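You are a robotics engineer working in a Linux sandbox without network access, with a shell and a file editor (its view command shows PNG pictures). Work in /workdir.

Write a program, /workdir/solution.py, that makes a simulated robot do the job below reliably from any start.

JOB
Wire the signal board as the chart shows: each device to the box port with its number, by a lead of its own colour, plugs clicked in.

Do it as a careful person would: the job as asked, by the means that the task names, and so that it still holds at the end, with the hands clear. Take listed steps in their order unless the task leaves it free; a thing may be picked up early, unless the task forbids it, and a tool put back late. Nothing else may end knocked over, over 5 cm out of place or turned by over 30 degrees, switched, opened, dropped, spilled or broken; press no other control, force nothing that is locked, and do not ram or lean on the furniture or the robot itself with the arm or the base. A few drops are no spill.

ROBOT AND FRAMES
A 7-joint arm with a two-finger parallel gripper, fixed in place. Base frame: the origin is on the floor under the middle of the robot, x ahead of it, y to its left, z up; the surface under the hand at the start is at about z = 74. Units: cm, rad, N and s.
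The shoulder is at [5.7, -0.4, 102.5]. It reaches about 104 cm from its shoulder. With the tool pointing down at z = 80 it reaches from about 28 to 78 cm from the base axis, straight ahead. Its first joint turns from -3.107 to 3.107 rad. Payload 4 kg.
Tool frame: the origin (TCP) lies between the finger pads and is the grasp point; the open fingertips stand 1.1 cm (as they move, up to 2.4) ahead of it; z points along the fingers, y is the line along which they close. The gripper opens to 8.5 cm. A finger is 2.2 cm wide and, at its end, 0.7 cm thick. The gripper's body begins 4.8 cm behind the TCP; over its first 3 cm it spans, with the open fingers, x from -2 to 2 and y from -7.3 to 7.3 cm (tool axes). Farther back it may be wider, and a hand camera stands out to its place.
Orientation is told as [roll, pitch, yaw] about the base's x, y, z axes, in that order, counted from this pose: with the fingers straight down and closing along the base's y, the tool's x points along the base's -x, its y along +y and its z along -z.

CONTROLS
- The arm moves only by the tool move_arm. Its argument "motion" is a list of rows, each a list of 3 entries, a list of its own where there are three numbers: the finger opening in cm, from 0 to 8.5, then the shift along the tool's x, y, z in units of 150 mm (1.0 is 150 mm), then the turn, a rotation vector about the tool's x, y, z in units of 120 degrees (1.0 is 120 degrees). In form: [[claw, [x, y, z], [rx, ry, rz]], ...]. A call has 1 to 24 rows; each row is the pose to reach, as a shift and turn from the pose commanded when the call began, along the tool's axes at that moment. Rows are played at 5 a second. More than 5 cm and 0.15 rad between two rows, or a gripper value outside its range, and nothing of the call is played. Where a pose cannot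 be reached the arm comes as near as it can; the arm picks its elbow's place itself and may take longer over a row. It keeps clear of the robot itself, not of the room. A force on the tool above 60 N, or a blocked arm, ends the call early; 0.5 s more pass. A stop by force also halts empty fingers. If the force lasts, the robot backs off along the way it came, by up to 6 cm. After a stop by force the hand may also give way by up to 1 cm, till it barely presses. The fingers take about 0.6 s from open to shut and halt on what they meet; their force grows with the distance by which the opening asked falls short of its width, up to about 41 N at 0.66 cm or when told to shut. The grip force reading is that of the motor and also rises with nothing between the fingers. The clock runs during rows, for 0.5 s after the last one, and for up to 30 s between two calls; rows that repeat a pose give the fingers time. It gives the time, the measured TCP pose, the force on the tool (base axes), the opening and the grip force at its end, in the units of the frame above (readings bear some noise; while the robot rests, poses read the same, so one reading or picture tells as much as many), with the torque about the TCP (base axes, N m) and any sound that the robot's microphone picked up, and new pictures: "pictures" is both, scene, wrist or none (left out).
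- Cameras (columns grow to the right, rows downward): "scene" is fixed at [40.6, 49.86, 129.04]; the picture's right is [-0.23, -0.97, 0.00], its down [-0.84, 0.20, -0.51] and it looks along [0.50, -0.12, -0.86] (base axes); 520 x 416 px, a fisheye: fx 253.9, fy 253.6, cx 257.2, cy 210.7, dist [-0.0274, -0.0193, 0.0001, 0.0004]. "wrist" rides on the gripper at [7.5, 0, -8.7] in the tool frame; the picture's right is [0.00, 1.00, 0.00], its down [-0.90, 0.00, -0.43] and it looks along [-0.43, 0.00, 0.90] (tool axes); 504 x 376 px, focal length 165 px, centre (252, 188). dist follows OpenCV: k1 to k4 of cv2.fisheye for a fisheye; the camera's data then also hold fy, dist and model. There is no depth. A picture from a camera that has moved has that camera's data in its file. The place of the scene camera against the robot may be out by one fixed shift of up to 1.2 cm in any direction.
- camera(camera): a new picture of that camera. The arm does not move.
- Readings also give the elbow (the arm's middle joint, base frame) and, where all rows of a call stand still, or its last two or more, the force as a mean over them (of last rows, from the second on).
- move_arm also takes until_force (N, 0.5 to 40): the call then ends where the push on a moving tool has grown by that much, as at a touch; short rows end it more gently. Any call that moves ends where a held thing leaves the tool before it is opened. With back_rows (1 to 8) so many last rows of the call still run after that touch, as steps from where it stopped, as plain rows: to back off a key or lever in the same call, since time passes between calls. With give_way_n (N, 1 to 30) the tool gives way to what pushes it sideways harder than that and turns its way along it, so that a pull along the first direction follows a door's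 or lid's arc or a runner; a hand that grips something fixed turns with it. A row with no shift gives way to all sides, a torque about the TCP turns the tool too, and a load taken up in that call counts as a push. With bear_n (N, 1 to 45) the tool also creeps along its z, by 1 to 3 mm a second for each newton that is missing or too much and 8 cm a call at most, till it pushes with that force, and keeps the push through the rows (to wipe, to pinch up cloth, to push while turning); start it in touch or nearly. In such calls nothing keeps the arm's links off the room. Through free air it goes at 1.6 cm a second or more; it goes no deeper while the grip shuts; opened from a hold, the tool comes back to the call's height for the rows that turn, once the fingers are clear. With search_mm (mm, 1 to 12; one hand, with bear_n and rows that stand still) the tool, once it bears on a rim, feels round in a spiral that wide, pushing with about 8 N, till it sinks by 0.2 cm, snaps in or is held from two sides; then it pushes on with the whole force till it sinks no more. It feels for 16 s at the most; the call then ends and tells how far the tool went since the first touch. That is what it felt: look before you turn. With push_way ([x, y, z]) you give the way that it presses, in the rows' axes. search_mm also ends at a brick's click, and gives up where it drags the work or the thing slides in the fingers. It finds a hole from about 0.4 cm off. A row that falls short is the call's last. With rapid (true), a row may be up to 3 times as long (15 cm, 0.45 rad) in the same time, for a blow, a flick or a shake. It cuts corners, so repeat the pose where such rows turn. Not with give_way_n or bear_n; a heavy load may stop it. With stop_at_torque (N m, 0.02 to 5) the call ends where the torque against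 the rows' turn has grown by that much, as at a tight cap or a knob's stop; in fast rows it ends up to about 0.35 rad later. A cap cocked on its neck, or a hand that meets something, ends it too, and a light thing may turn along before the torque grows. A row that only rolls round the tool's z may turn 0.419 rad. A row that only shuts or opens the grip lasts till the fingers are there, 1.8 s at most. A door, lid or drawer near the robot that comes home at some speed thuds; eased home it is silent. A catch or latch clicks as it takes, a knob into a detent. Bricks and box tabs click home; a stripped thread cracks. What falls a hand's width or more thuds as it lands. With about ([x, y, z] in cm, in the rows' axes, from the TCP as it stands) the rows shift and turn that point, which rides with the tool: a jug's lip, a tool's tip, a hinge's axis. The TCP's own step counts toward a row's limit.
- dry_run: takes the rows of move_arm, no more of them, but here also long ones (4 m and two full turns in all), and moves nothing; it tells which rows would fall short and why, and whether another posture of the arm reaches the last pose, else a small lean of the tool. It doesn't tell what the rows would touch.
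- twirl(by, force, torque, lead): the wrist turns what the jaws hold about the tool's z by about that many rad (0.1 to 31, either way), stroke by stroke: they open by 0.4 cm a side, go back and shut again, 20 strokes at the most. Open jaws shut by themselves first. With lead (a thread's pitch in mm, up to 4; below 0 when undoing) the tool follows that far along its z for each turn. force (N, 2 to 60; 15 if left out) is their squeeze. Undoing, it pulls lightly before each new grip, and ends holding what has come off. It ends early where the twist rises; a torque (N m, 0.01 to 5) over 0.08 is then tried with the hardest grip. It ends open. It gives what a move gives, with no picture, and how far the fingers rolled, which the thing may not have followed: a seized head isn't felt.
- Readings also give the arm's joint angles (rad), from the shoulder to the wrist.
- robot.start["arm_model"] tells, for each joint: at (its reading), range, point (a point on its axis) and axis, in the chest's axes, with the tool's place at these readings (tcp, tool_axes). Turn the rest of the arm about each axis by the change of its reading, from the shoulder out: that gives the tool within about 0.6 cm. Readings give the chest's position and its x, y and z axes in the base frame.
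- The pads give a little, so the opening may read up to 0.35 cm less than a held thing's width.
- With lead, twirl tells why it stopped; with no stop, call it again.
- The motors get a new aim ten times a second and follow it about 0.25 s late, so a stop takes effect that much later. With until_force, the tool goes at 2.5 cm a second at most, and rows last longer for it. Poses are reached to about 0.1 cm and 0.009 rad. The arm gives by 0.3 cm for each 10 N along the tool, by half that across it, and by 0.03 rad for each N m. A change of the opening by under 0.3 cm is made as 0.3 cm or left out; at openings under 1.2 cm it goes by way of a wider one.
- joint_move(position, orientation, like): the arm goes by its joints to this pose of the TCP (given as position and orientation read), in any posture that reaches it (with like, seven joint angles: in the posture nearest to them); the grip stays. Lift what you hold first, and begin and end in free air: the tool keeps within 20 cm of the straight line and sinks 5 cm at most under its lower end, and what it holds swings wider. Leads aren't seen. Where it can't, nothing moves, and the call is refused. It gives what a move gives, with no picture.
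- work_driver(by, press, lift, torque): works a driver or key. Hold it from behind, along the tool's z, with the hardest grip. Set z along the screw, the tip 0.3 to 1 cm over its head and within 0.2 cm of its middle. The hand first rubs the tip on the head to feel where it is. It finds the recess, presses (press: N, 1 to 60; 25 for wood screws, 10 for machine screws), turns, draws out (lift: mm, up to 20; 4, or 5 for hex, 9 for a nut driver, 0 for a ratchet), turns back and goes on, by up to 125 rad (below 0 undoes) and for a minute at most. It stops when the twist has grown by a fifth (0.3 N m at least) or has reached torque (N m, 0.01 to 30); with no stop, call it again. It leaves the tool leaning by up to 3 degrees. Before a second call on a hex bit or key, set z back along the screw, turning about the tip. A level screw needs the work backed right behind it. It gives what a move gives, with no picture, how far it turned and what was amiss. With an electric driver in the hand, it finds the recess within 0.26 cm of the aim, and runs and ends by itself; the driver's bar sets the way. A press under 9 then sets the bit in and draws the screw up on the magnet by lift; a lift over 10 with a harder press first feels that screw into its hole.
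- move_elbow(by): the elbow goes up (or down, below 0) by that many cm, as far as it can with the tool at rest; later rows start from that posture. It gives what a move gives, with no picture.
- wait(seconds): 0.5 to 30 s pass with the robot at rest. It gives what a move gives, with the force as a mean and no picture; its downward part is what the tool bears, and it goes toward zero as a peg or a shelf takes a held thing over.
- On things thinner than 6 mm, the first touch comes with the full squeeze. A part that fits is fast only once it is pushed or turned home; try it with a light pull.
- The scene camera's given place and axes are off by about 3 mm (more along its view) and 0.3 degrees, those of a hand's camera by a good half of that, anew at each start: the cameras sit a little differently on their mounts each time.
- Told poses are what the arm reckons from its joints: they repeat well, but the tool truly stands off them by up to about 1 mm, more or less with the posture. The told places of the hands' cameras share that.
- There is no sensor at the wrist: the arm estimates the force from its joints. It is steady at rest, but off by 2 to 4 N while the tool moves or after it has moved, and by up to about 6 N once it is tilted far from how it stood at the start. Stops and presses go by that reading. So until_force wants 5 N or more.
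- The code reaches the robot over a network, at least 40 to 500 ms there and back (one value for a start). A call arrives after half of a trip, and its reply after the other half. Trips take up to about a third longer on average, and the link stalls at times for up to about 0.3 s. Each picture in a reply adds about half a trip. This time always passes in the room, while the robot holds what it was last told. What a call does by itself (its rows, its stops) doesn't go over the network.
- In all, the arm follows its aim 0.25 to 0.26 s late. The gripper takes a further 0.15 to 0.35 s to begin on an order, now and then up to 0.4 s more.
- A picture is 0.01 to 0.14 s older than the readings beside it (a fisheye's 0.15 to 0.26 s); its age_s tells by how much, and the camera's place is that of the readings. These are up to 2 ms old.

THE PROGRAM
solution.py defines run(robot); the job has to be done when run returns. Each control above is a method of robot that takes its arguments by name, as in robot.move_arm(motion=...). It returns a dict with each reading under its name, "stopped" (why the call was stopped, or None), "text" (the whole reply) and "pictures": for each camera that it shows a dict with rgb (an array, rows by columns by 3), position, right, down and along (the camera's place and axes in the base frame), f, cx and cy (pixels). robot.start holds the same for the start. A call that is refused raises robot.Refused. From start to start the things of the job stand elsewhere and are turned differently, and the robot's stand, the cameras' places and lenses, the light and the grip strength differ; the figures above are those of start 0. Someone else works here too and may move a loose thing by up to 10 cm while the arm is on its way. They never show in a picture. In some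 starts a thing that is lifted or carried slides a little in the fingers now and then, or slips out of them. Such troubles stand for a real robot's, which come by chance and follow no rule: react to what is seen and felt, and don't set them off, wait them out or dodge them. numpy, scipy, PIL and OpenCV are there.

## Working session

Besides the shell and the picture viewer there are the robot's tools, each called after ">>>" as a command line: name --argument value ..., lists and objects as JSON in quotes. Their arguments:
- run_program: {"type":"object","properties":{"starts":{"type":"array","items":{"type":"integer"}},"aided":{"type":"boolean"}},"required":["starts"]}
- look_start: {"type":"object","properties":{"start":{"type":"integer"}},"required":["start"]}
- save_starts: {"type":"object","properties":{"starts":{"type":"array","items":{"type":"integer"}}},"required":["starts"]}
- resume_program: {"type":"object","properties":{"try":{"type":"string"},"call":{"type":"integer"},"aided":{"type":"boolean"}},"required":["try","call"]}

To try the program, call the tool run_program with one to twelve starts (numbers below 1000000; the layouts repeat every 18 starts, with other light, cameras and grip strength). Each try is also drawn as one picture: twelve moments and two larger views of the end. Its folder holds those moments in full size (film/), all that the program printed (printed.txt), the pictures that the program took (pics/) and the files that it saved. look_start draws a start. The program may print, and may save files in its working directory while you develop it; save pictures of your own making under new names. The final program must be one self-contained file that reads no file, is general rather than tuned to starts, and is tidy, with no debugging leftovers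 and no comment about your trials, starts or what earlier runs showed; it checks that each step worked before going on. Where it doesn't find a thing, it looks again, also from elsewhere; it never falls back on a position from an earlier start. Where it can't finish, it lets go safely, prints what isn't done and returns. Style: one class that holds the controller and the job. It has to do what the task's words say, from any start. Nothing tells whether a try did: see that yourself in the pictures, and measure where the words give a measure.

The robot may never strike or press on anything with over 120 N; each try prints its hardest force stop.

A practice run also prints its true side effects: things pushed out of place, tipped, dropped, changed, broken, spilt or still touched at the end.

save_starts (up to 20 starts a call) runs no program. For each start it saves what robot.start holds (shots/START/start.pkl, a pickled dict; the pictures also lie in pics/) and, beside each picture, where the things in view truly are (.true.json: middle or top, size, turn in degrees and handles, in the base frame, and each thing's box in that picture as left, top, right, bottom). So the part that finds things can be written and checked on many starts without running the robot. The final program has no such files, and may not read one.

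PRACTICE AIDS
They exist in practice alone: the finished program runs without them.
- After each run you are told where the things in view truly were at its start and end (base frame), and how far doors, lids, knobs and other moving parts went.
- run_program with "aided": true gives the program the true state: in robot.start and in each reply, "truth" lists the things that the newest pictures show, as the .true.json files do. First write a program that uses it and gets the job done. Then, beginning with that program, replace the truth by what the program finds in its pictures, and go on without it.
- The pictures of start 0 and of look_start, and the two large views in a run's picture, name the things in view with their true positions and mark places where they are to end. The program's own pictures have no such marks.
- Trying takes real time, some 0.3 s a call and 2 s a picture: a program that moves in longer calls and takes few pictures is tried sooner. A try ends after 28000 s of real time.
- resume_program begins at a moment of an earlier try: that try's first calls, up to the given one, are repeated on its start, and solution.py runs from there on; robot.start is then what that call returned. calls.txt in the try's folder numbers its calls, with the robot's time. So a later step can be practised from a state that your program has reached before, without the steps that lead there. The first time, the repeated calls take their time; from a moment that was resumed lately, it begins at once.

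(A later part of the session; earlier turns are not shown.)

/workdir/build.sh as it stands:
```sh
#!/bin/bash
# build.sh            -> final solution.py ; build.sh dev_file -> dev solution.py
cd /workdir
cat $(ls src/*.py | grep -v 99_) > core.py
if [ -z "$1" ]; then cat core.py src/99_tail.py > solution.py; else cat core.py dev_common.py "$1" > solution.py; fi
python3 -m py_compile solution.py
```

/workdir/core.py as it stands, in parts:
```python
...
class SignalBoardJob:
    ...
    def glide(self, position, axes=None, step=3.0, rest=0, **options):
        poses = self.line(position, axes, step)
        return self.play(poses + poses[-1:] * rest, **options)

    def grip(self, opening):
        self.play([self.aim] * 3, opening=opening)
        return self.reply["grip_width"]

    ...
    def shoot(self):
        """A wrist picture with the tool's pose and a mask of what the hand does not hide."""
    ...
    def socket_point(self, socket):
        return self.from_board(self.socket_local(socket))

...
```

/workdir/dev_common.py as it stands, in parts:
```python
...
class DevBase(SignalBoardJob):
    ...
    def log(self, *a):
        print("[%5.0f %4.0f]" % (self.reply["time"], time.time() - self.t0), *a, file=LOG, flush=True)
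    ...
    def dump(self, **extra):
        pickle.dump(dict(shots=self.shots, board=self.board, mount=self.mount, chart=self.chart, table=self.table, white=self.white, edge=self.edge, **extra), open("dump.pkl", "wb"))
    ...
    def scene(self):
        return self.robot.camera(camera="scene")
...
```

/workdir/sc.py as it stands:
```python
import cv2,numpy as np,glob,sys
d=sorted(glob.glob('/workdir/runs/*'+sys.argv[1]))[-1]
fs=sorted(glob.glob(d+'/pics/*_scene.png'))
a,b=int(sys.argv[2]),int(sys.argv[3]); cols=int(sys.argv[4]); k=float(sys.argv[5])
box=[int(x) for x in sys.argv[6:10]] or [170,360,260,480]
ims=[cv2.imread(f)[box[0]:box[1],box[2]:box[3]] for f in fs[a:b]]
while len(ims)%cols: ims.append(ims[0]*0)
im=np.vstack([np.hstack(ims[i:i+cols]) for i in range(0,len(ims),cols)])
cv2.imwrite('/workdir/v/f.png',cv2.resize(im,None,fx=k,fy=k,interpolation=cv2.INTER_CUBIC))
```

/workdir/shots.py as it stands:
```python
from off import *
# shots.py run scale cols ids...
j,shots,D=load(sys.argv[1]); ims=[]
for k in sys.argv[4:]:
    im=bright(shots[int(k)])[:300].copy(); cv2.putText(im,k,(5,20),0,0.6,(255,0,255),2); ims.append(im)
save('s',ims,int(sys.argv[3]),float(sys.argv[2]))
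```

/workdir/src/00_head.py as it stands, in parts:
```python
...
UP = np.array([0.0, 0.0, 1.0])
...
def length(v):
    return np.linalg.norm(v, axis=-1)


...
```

>>> run_program --starts '[0,1]' --aided true

```text
start 0: the program ran to its end; ended at 131 s after 70 calls; force stops 0; side effects: none; picture: runs/019_start0/film.png
truly, at the start (base frame, cm): yellow lead middle [69.1, 34.3, 74.3]; yellow plug middle [68.3, 24.2, 74.8], turned 111.0 degrees; yellow plug middle [71.7, 24.6, 74.8], turned 153.0 degrees; blue lead middle [43.0, 41.1, 74.3]; blue plug middle [38.2, 32.3, 74.8], turned 28.0 degrees; blue plug middle [41.4, 31.2, 74.8], turned 133.0 degrees; yellow lead middle [71.3, 43.4, 74.5]; yellow plug middle [70.0, 33.3, 74.8], turned -7.0 degrees; yellow plug middle [73.7, 33.5, 74.8], turned 5.0 degrees; blue lead middle [49.6, 42.2, 74.3]; blue plug middle [48.5, 32.2, 74.8], turned 50.0 degrees; blue plug middle [51.8, 32.4, 74.8], turned 155.0 degrees; red lead middle [40.3, 2.4, 74.3]; red plug middle [37.0, 12.0, 74.8], turned -144.0 degrees; red plug middle [40.4, 12.5, 74.8], turned -17.0 degrees; blue lead middle [70.0, -22.1, 74.3]
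truly, at the end (base frame, cm): yellow lead middle [69.1, 34.3, 74.3]; yellow plug middle [68.3, 24.2, 74.8], turned 111.0 degrees; yellow plug middle [71.7, 24.6, 74.8], turned 153.0 degrees; blue lead middle [53.4, 26.1, 82.7]; blue plug middle [51.2, 19.6, 79.6], turned -102.0 degrees; blue plug middle [45.1, 25.6, 75.4], turned -81.0 degrees; yellow lead middle [71.3, 43.4, 74.5]; yellow plug middle [70.0, 33.3, 74.8], turned -7.0 degrees; yellow plug middle [73.7, 33.5, 74.8], turned 5.0 degrees; blue lead middle [49.6, 42.2, 74.3]; blue plug middle [48.5, 32.2, 74.8], turned 50.0 degrees; blue plug middle [51.8, 32.4, 74.8], turned 155.0 degrees; red lead middle [40.3, 2.4, 74.3]; red plug middle [37.0, 12.0, 74.8], turned -144.0 degrees; red plug middle [40.4, 12.5, 74.8], turned -17.0 degrees; blue lead middle [70.0, -22.1, 74.3]

start 1: the program ran to its end; ended at 264 s after 144 calls; force stops 0; side effects: none; picture: runs/019_start1/film.png
truly, at the start (base frame, cm): yellow lead middle [62.1, 52.5, 74.3]; yellow plug middle [60.5, 42.5, 74.8], turned 110.0 degrees; yellow plug middle [63.9, 42.6, 74.8], turned 160.0 degrees; blue lead middle [40.1, 52.4, 74.3]; blue plug middle [37.8, 42.6, 74.8], turned 43.0 degrees; blue plug middle [41.2, 42.4, 74.8], turned 148.0 degrees; yellow lead middle [73.6, 54.6, 74.3]; yellow plug middle [72.8, 44.6, 74.8], turned 115.0 degrees; yellow plug middle [76.1, 44.9, 74.8], turned 164.0 degrees; blue lead middle [53.0, 56.3, 74.3]; blue plug middle [52.6, 46.2, 74.8], turned 54.0 degrees; blue plug middle [56.0, 46.7, 74.8], turned 159.0 degrees; red lead middle [37.6, 11.8, 74.3]; red plug middle [36.4, 21.9, 74.8], turned -156.0 degrees; red plug middle [39.8, 21.7, 74.8], turned -29.0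 degrees; blue lead middle [62.6, -19.8, 74.3]
truly, at the end (base frame, cm): yellow lead middle [62.1, 52.5, 74.3]; yellow plug middle [60.5, 42.5, 74.8], turned 110.0 degrees; yellow plug middle [63.9, 42.6, 74.8], turned 160.0 degrees; blue lead middle [36.1, 40.1, 71.0]; blue plug middle [34.4, 40.1, 58.2], turned -135.0 degrees; blue plug middle [46.5, 45.0, 74.9], turned 71.0 degrees; yellow lead middle [73.6, 54.6, 74.3]; yellow plug middle [72.8, 44.6, 74.8], turned 115.0 degrees; yellow plug middle [76.1, 44.9, 74.8], turned 164.0 degrees; blue lead middle [53.0, 56.3, 74.3]; blue plug middle [52.6, 46.2, 74.8], turned 54.0 degrees; blue plug middle [56.0, 46.7, 74.8], turned 159.0 degrees; red lead middle [37.6, 11.8, 74.3]; red plug middle [36.4, 21.9, 74.8], turned -156.0 degrees; red plug middle [39.8, 21.7, 74.8], turned -29.0 degrees; blue lead middle [62.6, -19.8, 74.3]
```

```bash
cd /workdir; cat > lg.sh <<'E'
#!/bin/bash
# lg.sh start [pattern-to-drop] [width]
R=$(ls -d /workdir/runs/*_start$1 | tail -1); echo $R; grep -vE "${2:-swing|felt|measured}" $R/log.txt | cut -c1-${3:-230}
E
chmod +x lg.sh; ./lg.sh 0 | head -60
```

```text
/workdir/runs/019_start0
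[   56   30] survey [51.16  6.94 78.02] 17
[   56   30] CHECKPOINT w0 call 26
[   56   30] chosen blue [-12.83  25.88  -3.2 ] -110.0 True #9
[   70   37] closing | P(-13.0 25.3 0.8 t90) P(-9.8 24.2 0.8 t90) #11
[   72   38] grip 1.55 40.5 [-0.76 -0.05  1.94] [0.7  0.01 0.72] [46.    0.    0.    0.62] [-108.61   45.78   -0.29] #11
[   73   39] insertion ('device', 1) -105.0 0.74 #11
[   79   45] hanging | L(-12 25 22) P(-11.9 17.5 29.8 t43) P(-8.3 24.1 6.2 t10) #11
[   82   49] hold [-0.04  0.07  0.21 -0.02 -0.03] 0.87 | P(-0.1 12.6 8.7 t1) #12
[   92   58] PECKS ('device', 1) -0.01 [-0.33] [0. 0.] [ 0.04 -0.01] push -1.13 [None, 'snap'] False [-0.7, 1.0, 14.1] | L(2 19 9) P(0.0 12.7 5.6 t1) P(-6.1 18.7 1.4 t67) P(-2.7 25.3 0.8 t90) P(0.6 25.5 0.8 t90) #12
[  102   64] FREE END [-5.75  6.02  1.46] [-174.02  -23.7 ] False | P(-6.1 18.7 1.4 t67) L(-2 35 0) P(-2.7 25.3 0.8 t90) #14
[  102   64] TROUBLE the plug is out of reach #14
[  111   69] FREE END [-5.73  6.02  1.5 ] [-174.24  -23.21] False | P(-6.1 18.7 1.4 t67) L(-2 35 0) P(-2.7 25.3 0.8 t90) #16
[  111   69] TROUBLE the plug is out of reach #16
[  119   74] FREE END [-5.73  6.02  1.53] [-174.22  -23.16] False | P(-6.1 18.7 1.4 t67) L(-2 35 0) P(-2.7 25.3 0.8 t90) #18
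[  119   74] TROUBLE the plug is out of reach #18
[  127   80] FREE END [-5.69  6.    1.44] [-173.58  -23.94] False | P(-6.1 18.7 1.4 t67) L(-2 35 0) P(-2.7 25.3 0.8 t90) #20
[  127   80] TROUBLE the plug is out of reach #20
```

```bash
cd /workdir; ./lg.sh 1 | head -60; python3 shots.py 019_start0 1.4 2 13 14
```

```text
/workdir/runs/019_start1
[   52   28] survey [51.2  16.98 78.14] 18
[   52   28] CHECKPOINT w0 call 26
[   52   29] chosen blue [-13.27  26.24  -3.2 ] -90.0 False #9
[   68   37] closing | P(-13.4 25.6 0.7 t90) P(-10.0 25.4 0.7 t90) #11
[   70   38] grip 1.56 28.0 [-0.03 -0.09  1.77] [1. 0. 0.] [0.   0.   0.   0.62] [-93.6    0.17   0.11] #11
[   78   45] set down [-11.9  15.   -3.2] -80.0 1.95 #11
[   83   48] chosen blue [-12.14  15.09  -3.2 ] -70.0 True #12
[   95   54] closing | P(-11.9 14.5 0.7 t90) P(-7.5 16.5 0.7 t90) #14
[   96   55] grip 1.56 27.8 [-0.63 -0.05  1.93] [0.69 0.   0.72] [46.    0.    0.    0.62] [-71.37  46.07  -0.4 ] #14
[   98   56] insertion ('device', 1) -100.0 0.88 #14
[  103   61] hanging | L(-13 26 22) P(-11.9 17.6 29.6 t44) P(-12.5 27.6 6.0 t0) #14
[  107   65] hold [-0.06  0.05  0.17  0.02 -0.13] 0.81 | P(-0.0 12.7 8.6 t3) #15
[  122   79] PECKS ('device', 1) -0.08 [-0.32] [0. 0.] [0.03 0.02] push -1.6 [None, None, None, None, None, None] False [-5.1, -2.8, 32.8] | L(5 18 11) P(-0.0 12.7 5.9 t3) P(3.5 22.8 1.6 t56) P(1.4 29.2 0.7 t90) P(4.8 29.7 0.7 t90
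[  122   79] TROUBLE the plug did not click in #15
[  134   91] set down [-5.9 27.  -3.2] -40.0 4.77 #15
[  137   93] chosen blue [-11.71  21.14  -3.2 ] -80.0 True #16
[  149   99] closing | P(-11.5 20.6 0.7 t90) #18
[  150  100] grip 1.56 27.5 [-0.61  0.01  1.84] [ 0.69 -0.01  0.72] [46.    0.    0.    0.62] [-76.7   46.41   0.4 ] #18
[  152  101] insertion ('device', 1) -100.0 0.93 #18
[  157  107] hanging | L(-12 26 26) P(-10.0 25.4 13.9 t23) P(-12.0 17.6 29.6 t43) #18
[  160  111] hold [-0.01  0.04  0.29 -0.04 -0.07] 0.78 | P(-0.0 12.6 8.5 t1) #19
[  175  123] PECKS ('device', 1) -0.05 [-0.34] [0. 0.] [-0.01 -0.02] push -1.59 [None, None, None, None, None, None] False [-3.0, -3.1, 32.1] | L(3 20 10) P(1.2 20.5 1.3 t64) P(-0.0 12.8 5.9 t5) P(1.4 29.2 0.7 t90) P(4.8 29.7 0.7 
[  175  123] TROUBLE the plug did not click in #19
[  186  135] set down [-11.9  12.   -3.2] -80.0 2.3 #19
[  191  137] chosen blue [-11.34  13.29  -3.2 ] -80.0 True #20
[  203  144] closing | P(-7.7 17.8 0.7 t90) P(-11.3 12.8 0.7 t90) #22
[  204  145] grip 1.56 27.8 [-0.56  0.04  2.  ] [ 0.7  -0.    0.72] [46.    0.    0.    0.62] [-81.34  45.66   0.  ] #22
[  205  146] insertion ('device', 1) -100.0 0.79 #22
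[  211  152] hanging | L(-16 24 25) P(-14.8 24.0 12.8 t21) P(-11.8 17.5 29.6 t43) #22
[  214  155] hold [-0.07  0.05  0.16 -0.03 -0.06] 0.8 | P(-0.0 12.8 8.6 t1) #23
[  230  170] PECKS ('device', 1) -0.08 [-0.47] [0. 0.] [0.01 0.01] push -1.67 [None, None, None, None, None, None] False [-2.6, -0.9, 28.4] | L(-4 20 10) P(-7.1 21.3 1.2 t67) P(0.1 12.9 6.0 t9) P(1.4 29.2 0.7 t90) P(4.8 29.7 0.7 t
[  230  170] TROUBLE the plug did not click in #23
[  241  182] set down [-5.9 27.  -3.2] -20.0 3.42 #23
[  245  185] chosen blue [-7.09 26.82 -3.2 ] -30.0 True #24
[  256  191] closing | P(-6.5 26.6 0.7 t90) #26
[  257  192] grip 1.56 27.4 [-0.7  -0.04  2.02] [ 0.7  -0.    0.72] [46.    0.    0.    0.62] [-28.28  45.78  -0.69] #26
[  258  193] insertion ('device', 1) -100.0 0.86 #26
```

View /workdir/v/s.png

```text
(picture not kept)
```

```bash
cd /workdir; awk '$2>100 && $2<126' runs/019_start1/calls.txt | cut -c1-150; grep -o "grip_force[^,]*" shots/1/pics/000_wrist.json | head -1
```

```text
52 103.0 s move_arm
53 103.1 s camera
54 106.7 s move_arm
55 106.8 s camera
56 108.4 s move_arm
57 111.1 s move_arm
58 112.3 s move_arm
59 114.8 s move_arm
60 117.0 s move_arm
61 118.2 s move_arm
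62 119.3 s move_arm
63 120.6 s move_arm
64 121.8 s move_arm
65 123.2 s move_arm
```

```bash
cd /workdir; cat > d_p.py <<'E'
class Dev(DevBase):
    def A(self):
        ps = [t for t in self.robot.last["truth"] if t["name"] == "blue plug"]
        t = min(ps, key=lambda t: length(np.array(t["centre"]) - self.position))
        return t["centre"], t["tilt"], t["foot_top_z"]
def run(robot):
    j = Dev(robot, "/workdir/runs/019_start1/ck_w0.pkl")
    try:
        j.aim = (j.position, j.axes); j.opening = 0.0
        j.scene(); z0 = j.position[2]; p0 = j.position
        j.log(j.position, j.reply["ft_force"], j.A())
        for k in range(14):
            j.glide(j.aim[0] - 0.15 * UP, step=0.15, rest=1)
            j.log("%.2f" % (j.aim[0][2] - z0), j.position - p0, j.reply["ft_force"], j.reply["wrist_torque"], j.reply["grip_width"], j.reply["grip_force"], j.A(), j.reply.get("heard"))
    except Exception:
        j.log(traceback.format_exc())
E
./build.sh d_p.py
```

```text
(no output)
```

>>> resume_program --try "019_start1" --call 59 --aided true

```text
start 1: the program ran to its end; ended at 132 s after 15 calls; force stops 0; side effects: sb blue1 lead a is still touched; picture: runs/020_start1/film.png
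truly, at the start (base frame, cm): yellow lead middle [62.1, 52.5, 74.3]; yellow plug middle [60.5, 42.5, 74.8], turned 110.0 degrees; yellow plug middle [63.9, 42.6, 74.8], turned 160.0 degrees; blue lead middle [40.1, 52.4, 74.3]; blue plug middle [37.8, 42.6, 74.8], turned 43.0 degrees; blue plug middle [41.2, 42.4, 74.8], turned 148.0 degrees; yellow lead middle [73.6, 54.6, 74.3]; yellow plug middle [72.8, 44.6, 74.8], turned 115.0 degrees; yellow plug middle [76.1, 44.9, 74.8], turned 164.0 degrees; blue lead middle [53.0, 56.3, 74.3]; blue plug middle [52.6, 46.2, 74.8], turned 54.0 degrees; blue plug middle [56.0, 46.7, 74.8], turned 159.0 degrees; red lead middle [37.6, 11.8, 74.3]; red plug middle [36.4, 21.9, 74.8], turned -156.0 degrees; red plug middle [39.8, 21.7, 74.8], turned -29.0 degrees; blue lead middle [62.6, -19.8, 74.3]
truly, at the end (base frame, cm): yellow lead middle [62.1, 52.5, 74.3]; yellow plug middle [60.5, 42.5, 74.8], turned 110.0 degrees; yellow plug middle [63.9, 42.6, 74.8], turned 160.0 degrees; blue lead middle [57.6, 34.7, 84.7]; blue plug middle [51.3, 29.8, 80.0], turned -96.0 degrees; blue plug middle [55.5, 39.4, 75.4], turned -123.0 degrees; yellow lead middle [73.6, 54.6, 74.3]; yellow plug middle [72.8, 44.6, 74.8], turned 115.0 degrees; yellow plug middle [76.1, 44.9, 74.8], turned 164.0 degrees; blue lead middle [53.0, 56.3, 74.3]; blue plug middle [52.6, 46.2, 74.8], turned 54.0 degrees; blue plug middle [56.0, 46.7, 74.8], turned 159.0 degrees; red lead middle [37.6, 11.8, 74.3]; red plug middle [36.4, 21.9, 74.8], turned -156.0 degrees; red plug middle [39.8, 21.7, 74.8], turned -29.0 degrees; blue lead middle [62.6, -19.8, 74.3]
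```

```bash
cd /workdir; ./lg.sh 1
```

```text
/workdir/runs/020_start1
[  115    1] [50.92 27.81 81.79] [1.2, 1.2, -0.5] ([51.3, 29.7, 80.3], 3, [77.6, 83.0])
[  116    2] -0.15 [ 0.   -0.01  0.  ] [0.8, 1.1, 1.1] [-0.09, -0.16, 0.28] 1.56 28.0 ([51.3, 29.7, 80.3], 3, [77.6, 83.0]) None
[  117    2] -0.30 [ 0.   -0.01 -0.04] [0.4, 0.5, 4.4] [-0.08, -0.1, 0.34] 1.56 27.9 ([51.3, 29.7, 80.3], 3, [77.6, 83.0]) None
[  118    3] -0.45 [-0.01 -0.03 -0.2 ] [0.2, 0.5, 4.3] [-0.09, -0.13, 0.28] 1.56 27.9 ([51.3, 29.7, 80.2], 3, [77.5, 82.9]) None
[  120    4] -0.60 [-0.01 -0.04 -0.24] [0.0, -0.1, 6.1] [-0.03, -0.12, 0.34] 1.56 27.7 ([51.3, 29.7, 80.1], 3, [77.4, 82.8]) None
[  121    5] -0.75 [-0.02 -0.03 -0.25] [-0.1, -0.2, 7.9] [0.04, -0.13, 0.33] 1.56 27.9 ([51.3, 29.7, 80.1], 3, [77.4, 82.8]) None
[  122    7] -0.90 [-0.02 -0.01 -0.29] [-0.4, -0.4, 10.0] [0.07, -0.16, 0.35] 1.56 27.6 ([51.3, 29.7, 80.1], 3, [77.4, 82.8]) None
[  123    8] -1.05 [-0.04  0.06 -0.32] [-0.9, 0.3, 12.3] [0.2, -0.01, 0.34] 1.56 27.3 ([51.3, 29.8, 80.0], 4, [77.3, 82.7]) None
[  124    9] -1.20 [-0.03  0.07 -0.34] [-1.2, 0.0, 15.3] [0.24, -0.07, 0.36] 1.56 27.6 ([51.3, 29.8, 80.0], 5, [77.3, 82.7]) None
[  126   10] -1.35 [-0.01  0.09 -0.37] [-1.4, -0.4, 17.2] [0.25, -0.04, 0.36] 1.56 27.8 ([51.3, 29.8, 80.0], 5, [77.3, 82.7]) None
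[  127   11] -1.50 [ 0.03  0.13 -0.45] [-1.5, 0.1, 18.1] [0.22, -0.07, 0.31] 1.56 27.6 ([51.3, 29.8, 80.0], 6, [77.3, 82.7]) None
[  128   12] -1.65 [ 0.03  0.15 -0.55] [-0.4, 1.4, 18.5] [0.24, -0.08, 0.35] 1.56 28.0 ([51.3, 29.8, 80.0], 6, [77.3, 82.7]) None
[  129   13] -1.80 [ 0.03  0.14 -0.66] [-0.5, 1.3, 18.8] [0.28, -0.02, 0.28] 1.56 27.4 ([51.3, 29.8, 80.0], 6, [77.3, 82.7]) None
[  130   14] -1.95 [ 0.02  0.16 -0.78] [-1.0, 0.8, 20.1] [0.32, -0.07, 0.29] 1.56 28.1 ([51.3, 29.8, 80.0], 6, [77.3, 82.7]) None
[  132   14] -2.10 [ 0.01  0.17 -0.81] [-1.5, 0.7, 21.4] [0.35, -0.1, 0.28] 1.56 27.8 ([51.3, 29.8, 80.0], 6, [77.3, 82.7]) None
```

```bash
cd /workdir; cat > d_p.py <<'E'
class Dev(DevBase):
    def A(self):
        ps = [t for t in self.robot.last["truth"] if t["name"] == "blue plug"]
        t = min(ps, key=lambda t: length(np.array(t["centre"]) - self.position))
        return t["centre"], t["tilt"]
    def st(self, tag):
        self.log(tag, self.position - self.p0, self.reply["ft_force"], self.reply["grip_width"], self.reply["grip_force"], self.A(), self.reply.get("heard"))
def run(robot):
    j = Dev(robot, "/workdir/runs/019_start1/ck_w0.pkl")
    try:
        j.aim = (j.position, j.axes); j.opening = 0.0
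        j.scene(); j.p0 = p0 = j.position
        j.glide(p0 - 1.2 * UP, step=0.2); j.st("push")
        j.glide(p0 - 0.35 * UP, step=0.3); j.st("back")
        j.grip(2.5); j.st("open")
        S = j.socket_point(("device", 1))
        corner = j.axes @ [1.1, 0, 2.4]
        target = S + (4.25 - 0.6) * UP - corner
        j.glide(target + 0.3 * UP, step=1.0, rest=1); j.st("up")
        j.grip(0.0); j.st("shut"); j.shoot()
        for k in range(14):
            j.glide(j.aim[0] - 0.2 * UP, step=0.2); j.st("%.1f" % (j.aim[0][2] - target[2]))
            if j.reply["ft_force"][2] > 35: break
        j.shoot()
        j.grip(2.5); j.st("open")
    except Exception:
        j.log(traceback.format_exc())
    j.dump()
E
./build.sh d_p.py
```

```text
(no output)
```

>>> resume_program --try "019_start1" --call 59 --aided true

```text
start 1: the program ran to its end; ended at 140 s after 23 calls; force stops 0; side effects: none; picture: runs/021_start1/film.png
truly, at the start (base frame, cm): yellow lead middle [62.1, 52.5, 74.3]; yellow plug middle [60.5, 42.5, 74.8], turned 110.0 degrees; yellow plug middle [63.9, 42.6, 74.8], turned 160.0 degrees; blue lead middle [40.1, 52.4, 74.3]; blue plug middle [37.8, 42.6, 74.8], turned 43.0 degrees; blue plug middle [41.2, 42.4, 74.8], turned 148.0 degrees; yellow lead middle [73.6, 54.6, 74.3]; yellow plug middle [72.8, 44.6, 74.8], turned 115.0 degrees; yellow plug middle [76.1, 44.9, 74.8], turned 164.0 degrees; blue lead middle [53.0, 56.3, 74.3]; blue plug middle [52.6, 46.2, 74.8], turned 54.0 degrees; blue plug middle [56.0, 46.7, 74.8], turned 159.0 degrees; red lead middle [37.6, 11.8, 74.3]; red plug middle [36.4, 21.9, 74.8], turned -156.0 degrees; red plug middle [39.8, 21.7, 74.8], turned -29.0 degrees;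 blue lead middle [62.6, -19.8, 74.3]
truly, at the end (base frame, cm): yellow lead middle [62.1, 52.5, 74.3]; yellow plug middle [60.5, 42.5, 74.8], turned 110.0 degrees; yellow plug middle [63.9, 42.6, 74.8], turned 160.0 degrees; blue lead middle [57.1, 35.0, 84.1]; blue plug middle [51.3, 29.8, 80.1], turned -100.0 degrees; blue plug middle [53.8, 40.8, 75.3], turned -127.0 degrees; yellow lead middle [73.6, 54.6, 74.3]; yellow plug middle [72.8, 44.6, 74.8], turned 115.0 degrees; yellow plug middle [76.1, 44.9, 74.8], turned 164.0 degrees; blue lead middle [53.0, 56.3, 74.3]; blue plug middle [52.6, 46.2, 74.8], turned 54.0 degrees; blue plug middle [56.0, 46.7, 74.8], turned 159.0 degrees; red lead middle [37.6, 11.8, 74.3]; red plug middle [36.4, 21.9, 74.8], turned -156.0 degrees; red plug middle [39.8, 21.7, 74.8], turned -29.0 degrees; blue lead middle [62.6, -19.8, 74.3]
```

```bash
cd /workdir; ./lg.sh 1
```

```text
/workdir/runs/021_start1
[  117    3] push [ 0.    0.07 -0.34] [-1.4, 0.4, 14.1] 1.56 28.1 ([51.3, 29.8, 80.1], 5) None
[  118    4] back [ 0.    0.09 -0.32] [1.1, 2.8, 1.2] 1.56 27.3 ([51.3, 29.8, 80.1], 5) None
[  120    5] open [-0.02 -0.05 -0.36] [1.5, 1.3, -1.2] 2.52 0.0 ([51.3, 29.7, 80.1], 4) None
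[  121    6] up [0.12 0.9  2.8 ] [1.0, 1.2, -1.1] 2.52 0.0 ([51.3, 29.7, 80.1], 4) None
[  123    8] shut [0.1  0.9  2.79] [0.6, 1.3, -1.0] 0.61 26.4 ([51.2, 29.7, 80.1], 4) None
[  124   10] 0.1 [0.12 0.9  2.79] [0.2, 0.9, 2.7] 0.61 26.2 ([51.2, 29.7, 80.1], 4) None
[  125   11] -0.1 [0.16 0.91 2.78] [0.2, 0.4, 5.8] 0.61 26.7 ([51.3, 29.7, 80.1], 4) None
[  126   12] -0.3 [0.17 0.94 2.77] [0.7, 0.3, 8.7] 0.61 26.3 ([51.3, 29.8, 80.1], 4) None
[  127   13] -0.5 [0.18 0.97 2.78] [0.3, 0.8, 12.1] 0.61 26.3 ([51.3, 29.8, 80.1], 5) None
[  128   14] -0.7 [0.21 1.02 2.76] [0.1, 0.4, 14.6] 0.61 26.4 ([51.3, 29.8, 80.0], 6) None
[  129   16] -0.9 [0.22 1.05 2.74] [0.5, 1.0, 17.9] 0.61 26.0 ([51.3, 29.8, 80.0], 6) None
[  130   17] -1.1 [0.23 1.06 2.73] [0.4, 0.9, 19.6] 0.61 26.0 ([51.3, 29.8, 80.0], 6) None
[  131   18] -1.3 [0.3  1.11 2.69] [-0.4, -0.1, 23.5] 0.61 26.4 ([51.3, 29.9, 80.0], 8) None
[  132   20] -1.5 [0.32 1.13 2.65] [0.4, 1.3, 25.9] 0.61 26.2 ([51.4, 29.9, 80.0], 8) None
[  133   21] -1.7 [0.32 1.11 2.53] [0.0, 0.8, 26.9] 0.65 26.8 ([51.4, 29.9, 80.0], 9) None
[  134   22] -1.9 [0.31 1.1  2.38] [-0.6, 0.7, 28.2] 0.68 27.5 ([51.4, 29.9, 80.0], 9) None
[  135   23] -2.1 [0.32 1.11 2.34] [-1.3, 0.3, 31.4] 0.68 27.4 ([51.4, 29.9, 80.0], 9) None
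[  136   25] -2.3 [0.33 1.12 2.33] [-1.4, 0.1, 33.4] 0.68 27.6 ([51.4, 29.9, 80.0], 9) None
[  137   26] -2.5 [0.35 1.15 2.33] [-2.4, -0.5, 37.0] 0.68 27.4 ([51.4, 29.9, 80.0], 10) None
[  140   29] open [0.32 1.04 2.32] [1.2, 0.5, -0.7] 2.48 0.0 ([51.3, 29.8, 80.1], 4) None
```

```bash
cd /workdir; cat > d_p.py <<'E'
class Dev(DevBase):
    def A(self):
        ps = [t for t in self.robot.last["truth"] if t["name"] == "blue plug"]
        t = min(ps, key=lambda t: length(np.array(t["centre"]) - self.position))
        return t["centre"], t["tilt"]
    def st(self, tag):
        self.log(tag, self.position - self.p0, self.reply["ft_force"], self.reply["grip_width"], self.reply["grip_force"], self.A(), self.reply.get("heard"))
def run(robot):
    j = Dev(robot, "/workdir/runs/019_start1/ck_w0.pkl")
    try:
        j.aim = (j.position, j.axes); j.opening = 0.0
        j.scene(); j.p0 = p0 = j.position
        j.log(j.socket_point(("device", 1)))
        j.glide(p0 + [0, -0.1, -0.6], step=0.2); j.st("push")
        for k in range(8):
            j.glide(j.aim[0] + [0, -0.03, -0.15], step=0.2); j.st("a")
            if j.reply.get("heard"): return
        j.glide(p0 - 0.45 * UP, step=0.3); j.st("back")
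        j.grip(2.5); j.st("open")
        S = j.socket_point(("device", 1))
        corner = j.axes @ [1.1, 0, 2.4]
        target = S + (4.25 - 0.6) * UP - corner
        j.glide(target + 0.3 * UP, step=1.0, rest=1); j.st("up")
        j.grip(0.0); j.st("shut")
        j.glide(j.aim[0] + [-0.05, -0.2, -0.2], step=0.2); j.st("straighten")
        for k in range(12):
            j.glide(j.aim[0] + [-0.02, -0.04, -0.2], step=0.2); j.st("%.1f" % (j.aim[0][2] - target[2]))
            if j.reply["ft_force"][2] > 35 or j.reply.get("heard"): break
    except Exception:
        j.log(traceback.format_exc())
    j.dump()
E
./build.sh d_p.py; awk '$2>80 && $2<95' runs/019_start0/calls.txt | cut -c1-150
```

```text
38 82.2 s move_arm
39 82.3 s camera
40 84.1 s move_arm
41 86.7 s move_arm
42 87.9 s move_arm
43 90.2 s move_arm
44 92.5 s move_arm
45 94.5 s move_arm
```

>>> resume_program --try "019_start1" --call 59 --aided true

```text
start 1: the program ran to its end; ended at 120 s after 7 calls; force stops 0; side effects: sb blue1 lead a is still touched; picture: runs/022_start1/film.png
truly, at the start (base frame, cm): yellow lead middle [62.1, 52.5, 74.3]; yellow plug middle [60.5, 42.5, 74.8], turned 110.0 degrees; yellow plug middle [63.9, 42.6, 74.8], turned 160.0 degrees; blue lead middle [40.1, 52.4, 74.3]; blue plug middle [37.8, 42.6, 74.8], turned 43.0 degrees; blue plug middle [41.2, 42.4, 74.8], turned 148.0 degrees; yellow lead middle [73.6, 54.6, 74.3]; yellow plug middle [72.8, 44.6, 74.8], turned 115.0 degrees; yellow plug middle [76.1, 44.9, 74.8], turned 164.0 degrees; blue lead middle [53.0, 56.3, 74.3]; blue plug middle [52.6, 46.2, 74.8], turned 54.0 degrees; blue plug middle [56.0, 46.7, 74.8], turned 159.0 degrees; red lead middle [37.6, 11.8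, 74.3]; red plug middle [36.4, 21.9, 74.8], turned -156.0 degrees; red plug middle [39.8, 21.7, 74.8], turned -29.0 degrees; blue lead middle [62.6, -19.8, 74.3]
truly, at the end (base frame, cm): yellow lead middle [62.1, 52.5, 74.3]; yellow plug middle [60.5, 42.5, 74.8], turned 110.0 degrees; yellow plug middle [63.9, 42.6, 74.8], turned 160.0 degrees; blue lead middle [56.8, 34.4, 84.8]; blue plug middle [51.2, 29.6, 79.6], turned -96.0 degrees; blue plug middle [54.7, 40.0, 75.6], turned -122.0 degrees; yellow lead middle [73.6, 54.6, 74.3]; yellow plug middle [72.8, 44.6, 74.8], turned 115.0 degrees; yellow plug middle [76.1, 44.9, 74.8], turned 164.0 degrees; blue lead middle [53.0, 56.3, 74.3]; blue plug middle [52.6, 46.2, 74.8], turned 54.0 degrees; blue plug middle [56.0, 46.7, 74.8], turned 159.0 degrees; red lead middle [37.6, 11.8, 74.3]; red plug middle [36.4, 21.9, 74.8], turned -156.0 degrees; red plug middle [39.8, 21.7, 74.8], turned -29.0 degrees; blue lead middle [62.6, -19.8, 74.3]
```

```bash
cd /workdir; ./lg.sh 1
```

```text
/workdir/runs/022_start1
[  115    1] [51.2  29.58 78.14]
[  116    2] push [-0.02 -0.03 -0.22] [-0.1, 1.5, 5.7] 1.56 28.1 ([51.3, 29.7, 80.1], 2) None
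[  117    3] a [-0.03 -0.04 -0.26] [-0.4, 1.2, 7.5] 1.56 27.3 ([51.2, 29.7, 80.1], 2) None
[  118    4] a [-0.01 -0.04 -0.29] [-0.7, 2.2, 9.2] 1.56 27.6 ([51.2, 29.7, 80.1], 2) None
[  119    5] a [-0.03 -0.06 -0.38] [-0.9, 1.9, 11.7] 1.56 27.6 ([51.2, 29.7, 80.0], 2) None
[  120    5] a [-0.03 -0.06 -0.4 ] [-1.4, 1.5, 13.2] 1.56 28.1 ([51.2, 29.7, 80.0], 2) None
[  120    6] a [-0.04 -0.12 -0.82] [-0.5, 3.0, 10.2] 1.56 28.4 ([51.2, 29.6, 79.6], 1) snap
```

```bash
cd /workdir; python3 - <<'E'
s=open('d_p.py').read()
a=s.index('        j.log(j.socket_point'); b=s.index('    except Exception')
s=s[:a]+'''        mid = p0 + [-0.05, -0.2, 0]
        for d in ([0, -1, 0], [1, 0, 0], [-1, 0, 0], [0, 1, 0]):
            d = np.array(d, float); j.log("DIR", d)
            j.glide(mid + 0.45 * d - 0.4 * UP, step=0.2)
            j.glide(mid + 0.45 * d + [0, -0.15, -1.45], step=0.2); j.st("push")
            for k in range(10):
                if j.reply.get("heard"): break
                j.glide(j.aim[0] - 0.07 * d, step=0.2); j.st("  in")
            j.glide(mid - 0.7 * UP, step=0.3)
            for k in range(8):
                j.glide(j.aim[0] + 0.4 * UP, step=0.2)
                f = j.reply["ft_force"][2]
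                j.log("   pull", f, j.A(), j.reply.get("heard"))
                if j.A()[0][2] > 80.0: break
'''+s[b:]
open('d_p.py','w').write(s)
E
./build.sh d_p.py
```

```text
(no output)
```

>>> resume_program --try "019_start1" --call 59 --aided true

```text
start 1: the program ran to its end; ended at 170 s after 58 calls; force stops 0; side effects: sb blue1 lead a is still touched; picture: runs/023_start1/film.png
truly, at the start (base frame, cm): yellow lead middle [62.1, 52.5, 74.3]; yellow plug middle [60.5, 42.5, 74.8], turned 110.0 degrees; yellow plug middle [63.9, 42.6, 74.8], turned 160.0 degrees; blue lead middle [40.1, 52.4, 74.3]; blue plug middle [37.8, 42.6, 74.8], turned 43.0 degrees; blue plug middle [41.2, 42.4, 74.8], turned 148.0 degrees; yellow lead middle [73.6, 54.6, 74.3]; yellow plug middle [72.8, 44.6, 74.8], turned 115.0 degrees; yellow plug middle [76.1, 44.9, 74.8], turned 164.0 degrees; blue lead middle [53.0, 56.3, 74.3]; blue plug middle [52.6, 46.2, 74.8], turned 54.0 degrees; blue plug middle [56.0, 46.7, 74.8], turned 159.0 degrees; red lead middle [37.6, 11.8, 74.3]; red plug middle [36.4, 21.9, 74.8], turned -156.0 degrees; red plug middle [39.8, 21.7, 74.8], turned -29.0 degrees; blue lead middle [62.6, -19.8, 74.3]
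truly, at the end (base frame, cm): yellow lead middle [62.1, 52.5, 74.3]; yellow plug middle [60.5, 42.5, 74.8], turned 110.0 degrees; yellow plug middle [63.9, 42.6, 74.8], turned 160.0 degrees; blue lead middle [55.6, 35.3, 85.3]; blue plug middle [51.2, 29.6, 80.8], turned -93.0 degrees; blue plug middle [51.3, 37.8, 75.7], turned -99.0 degrees; yellow lead middle [73.6, 54.6, 74.3]; yellow plug middle [72.8, 44.6, 74.8], turned 115.0 degrees; yellow plug middle [76.1, 44.9, 74.8], turned 164.0 degrees; blue lead middle [53.0, 56.3, 74.3]; blue plug middle [52.6, 46.2, 74.8], turned 54.0 degrees; blue plug middle [56.0, 46.7, 74.8], turned 159.0 degrees; red lead middle [37.6, 11.8, 74.3]; red plug middle [36.4, 21.9, 74.8], turned -156.0 degrees; red plug middle [39.8, 21.7, 74.8], turned -29.0 degrees; blue lead middle [62.6, -19.8, 74.3]
```

```bash
cd /workdir; ./lg.sh 1 | cut -c13-
```

```text
s/023_start1
 DIR [ 0. -1.  0.]
 push [-0.08 -0.62 -0.37] [-2.9, 1.9, 18.8] 1.56 28.0 ([51.2, 29.2, 80.2], 9) None
   in [-0.08 -0.64 -0.43] [-3.2, 0.9, 18.9] 1.56 28.4 ([51.2, 29.2, 80.2], 9) None
   in [-0.08 -0.64 -0.44] [-3.4, 0.0, 18.4] 1.56 27.6 ([51.2, 29.2, 80.2], 9) None
   in [-0.07 -0.56 -0.48] [-3.4, -0.5, 17.8] 1.56 27.4 ([51.2, 29.2, 80.2], 8) None
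   in [-0.07 -0.49 -0.54] [-3.2, -0.1, 17.2] 1.56 28.4 ([51.2, 29.3, 80.1], 6) None
   in [-0.07 -0.48 -0.56] [-3.2, -0.1, 17.2] 1.56 27.8 ([51.2, 29.3, 80.1], 6) None
   in [-0.06 -0.39 -0.6 ] [-3.0, -0.5, 16.2] 1.56 28.4 ([51.2, 29.4, 80.1], 5) None
   in [-0.05 -0.34 -0.69] [-3.0, -0.8, 15.4] 1.56 28.0 ([51.2, 29.4, 80.0], 4) None
   in [-0.05 -0.33 -0.7 ] [-3.2, -0.8, 15.1] 1.56 28.1 ([51.2, 29.4, 80.0], 3) None
   in [-0.03 -0.27 -0.74] [-2.5, -0.9, 14.6] 1.56 28.1 ([51.2, 29.5, 79.9], 2) None
   in [-0.04 -0.18 -0.76] [-2.5, -1.4, 13.7] 1.56 27.9 ([51.3, 29.6, 79.9], 1) None
    pull -6.3 ([51.2, 29.6, 79.9], 1) None
    pull -1.0 ([51.2, 29.5, 80.7], 3) None
 DIR [1. 0. 0.]
 push [ 0.12  0.03 -0.73] [-5.9, 1.1, 12.8] 1.56 28.2 ([51.4, 29.8, 80.2], 6) None
   in [ 0.11  0.03 -0.73] [-4.4, 1.5, 11.9] 1.56 28.0 ([51.4, 29.8, 80.2], 6) None
   in [ 0.11  0.03 -0.73] [-4.2, 1.3, 11.8] 1.56 28.1 ([51.4, 29.8, 80.2], 6) None
   in [ 0.09  0.03 -0.74] [-2.6, 2.1, 11.2] 1.56 27.4 ([51.4, 29.8, 80.2], 6) None
   in [ 0.07  0.02 -0.74] [-1.3, 2.8, 10.7] 1.56 27.8 ([51.3, 29.8, 80.1], 6) None
   in [ 0.03 -0.01 -0.76] [-1.3, 2.8, 10.7] 1.56 27.6 ([51.3, 29.8, 80.1], 5) None
   in [ 0.01 -0.03 -0.82] [0.2, 3.2, 9.4] 1.56 27.8 ([51.3, 29.7, 80.1], 4) None
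   in [ 0.01 -0.03 -0.83] [0.2, 3.2, 9.2] 1.56 28.2 ([51.3, 29.7, 80.1], 4) None
   in [-0.07 -0.14 -0.85] [1.4, 3.6, 8.3] 1.56 27.6 ([51.2, 29.6, 80.1], 1) None
   in [-0.08 -0.15 -0.86] [1.7, 3.8, 8.4] 1.56 28.0 ([51.2, 29.6, 80.1], 1) None
   in [-0.1  -0.15 -0.86] [2.8, 3.2, 8.6] 1.56 27.8 ([51.2, 29.6, 80.1], 1) None
    pull -0.7 ([51.2, 29.5, 80.6], 2) None
 DIR [-1.  0.  0.]
 push [-0.24 -0.36 -0.76] [3.7, 0.0, 11.2] 1.56 27.8 ([51.1, 29.4, 80.2], 5) None
   in [-0.22 -0.36 -0.78] [2.0, -0.5, 11.4] 1.56 27.8 ([51.1, 29.4, 80.2], 5) None
   in [-0.21 -0.36 -0.79] [2.2, -0.5, 11.3] 1.56 27.5 ([51.1, 29.4, 80.2], 5) None
   in [-0.17 -0.37 -0.84] [0.8, -1.0, 11.5] 1.56 28.2 ([51.1, 29.4, 80.1], 5) None
   in [-0.15 -0.37 -0.85] [-0.5, -1.1, 10.7] 1.53 27.6 ([51.1, 29.4, 80.1], 5) None
   in [-0.15 -0.37 -0.85] [-0.2, -1.4, 10.6] 1.53 27.4 ([51.1, 29.4, 80.1], 5) None
   in [-0.12 -0.35 -0.88] [-1.3, -1.4, 10.8] 1.53 28.0 ([51.2, 29.4, 80.1], 4) None
   in [-0.11 -0.33 -0.88] [-1.5, -1.8, 10.9] 1.53 27.7 ([51.2, 29.4, 80.1], 4) None
   in [-0.08 -0.33 -0.9 ] [-2.6, -1.1, 11.3] 1.56 28.2 ([51.2, 29.4, 80.1], 4) None
   in [-0.08 -0.33 -0.9 ] [-2.7, -1.2, 11.3] 1.56 27.5 ([51.2, 29.4, 80.1], 4) None
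   in [-0.05 -0.33 -0.94] [-3.6, -1.5, 11.0] 1.56 28.3 ([51.2, 29.4, 80.0], 3) None
    pull -1.3 ([51.2, 29.5, 80.7], 2) None
 DIR [0. 1. 0.]
 push [ 0.01  0.21 -0.75] [-1.7, -0.8, 11.9] 1.56 28.0 ([51.3, 30.0, 80.3], 10) None
   in [ 0.    0.21 -0.76] [0.1, 1.0, 11.5] 1.56 28.1 ([51.3, 30.0, 80.3], 10) None
   in [ 0.    0.2  -0.77] [0.6, 2.5, 10.5] 1.56 27.7 ([51.3, 30.0, 80.3], 10) None
   in [-0.01  0.16 -0.82] [0.2, 2.4, 10.3] 1.56 27.4 ([51.3, 29.9, 80.2], 9) None
   in [-0.01  0.15 -0.82] [1.3, 4.5, 8.8] 1.56 27.6 ([51.3, 29.9, 80.2], 9) None
   in [-0.01  0.15 -0.82] [1.3, 4.8, 9.0] 1.56 27.6 ([51.3, 29.9, 80.2], 8) None
   in [-0.02  0.08 -0.83] [0.9, 5.1, 8.5] 1.56 27.3 ([51.3, 29.9, 80.2], 7) None
   in [-0.05 -0.05 -0.89] [1.1, 4.8, 7.4] 1.56 28.1 ([51.2, 29.7, 80.2], 4) None
   in [-0.04 -0.06 -0.92] [0.2, 4.1, 8.3] 1.56 27.9 ([51.2, 29.7, 80.1], 4) None
   in [-0.06 -0.11 -0.93] [0.3, 5.2, 7.2] 1.56 27.6 ([51.2, 29.7, 80.1], 2) None
   in [-0.09 -0.24 -0.97] [0.2, 5.2, 7.0] 1.56 28.0 ([51.2, 29.5, 80.1], 1) None
    pull -1.1 ([51.2, 29.6, 80.8], 1) None
```

```bash
cd /workdir; ls runs/019_start1/pics | grep scene.png; python3 sc.py 019_start1 0 4 4 1.9 180 400 200 400
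```

```text
000_scene.png
068_scene.png
105_scene.png
140_scene.png
```

View /workdir/v/f.png

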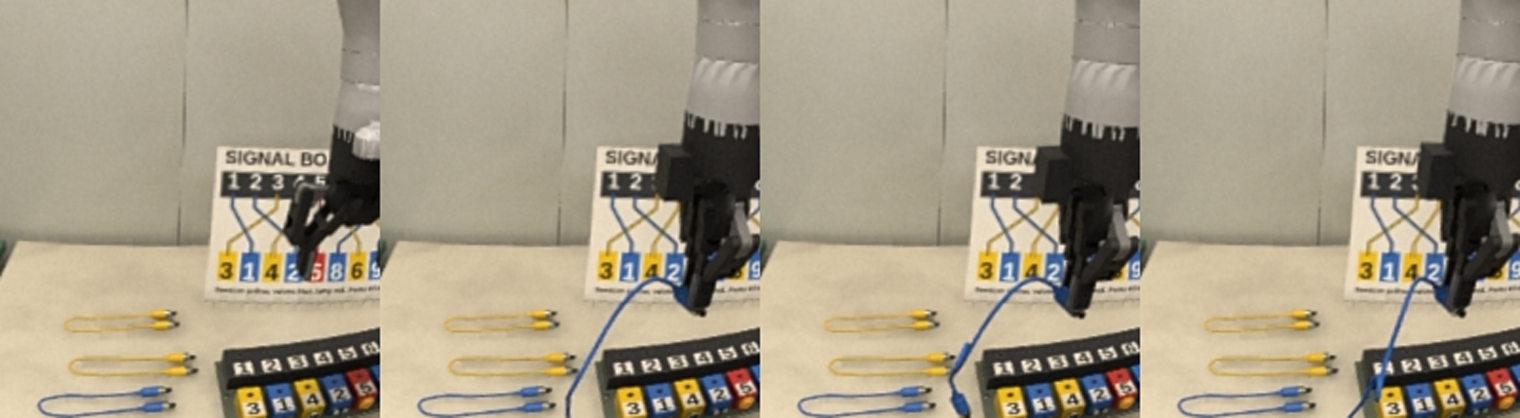

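```bash
cd /workdir; python3 sc.py 019_start1 1 4 3 3.6 300 416 270 400; python3 shots.py 019_start1 1.0 3 14 18 22; python3 - <<'E'
import cv2,numpy as np
a=cv2.imread('/workdir/v/f.png');b=cv2.imread('/workdir/v/s.png')
b=cv2.resize(b,(a.shape[1],int(b.shape[0]*a.shape[1]/b.shape[1])))
cv2.imwrite('/workdir/v/f.png',np.vstack([a,b]))
E
```

```text
(no output)
```

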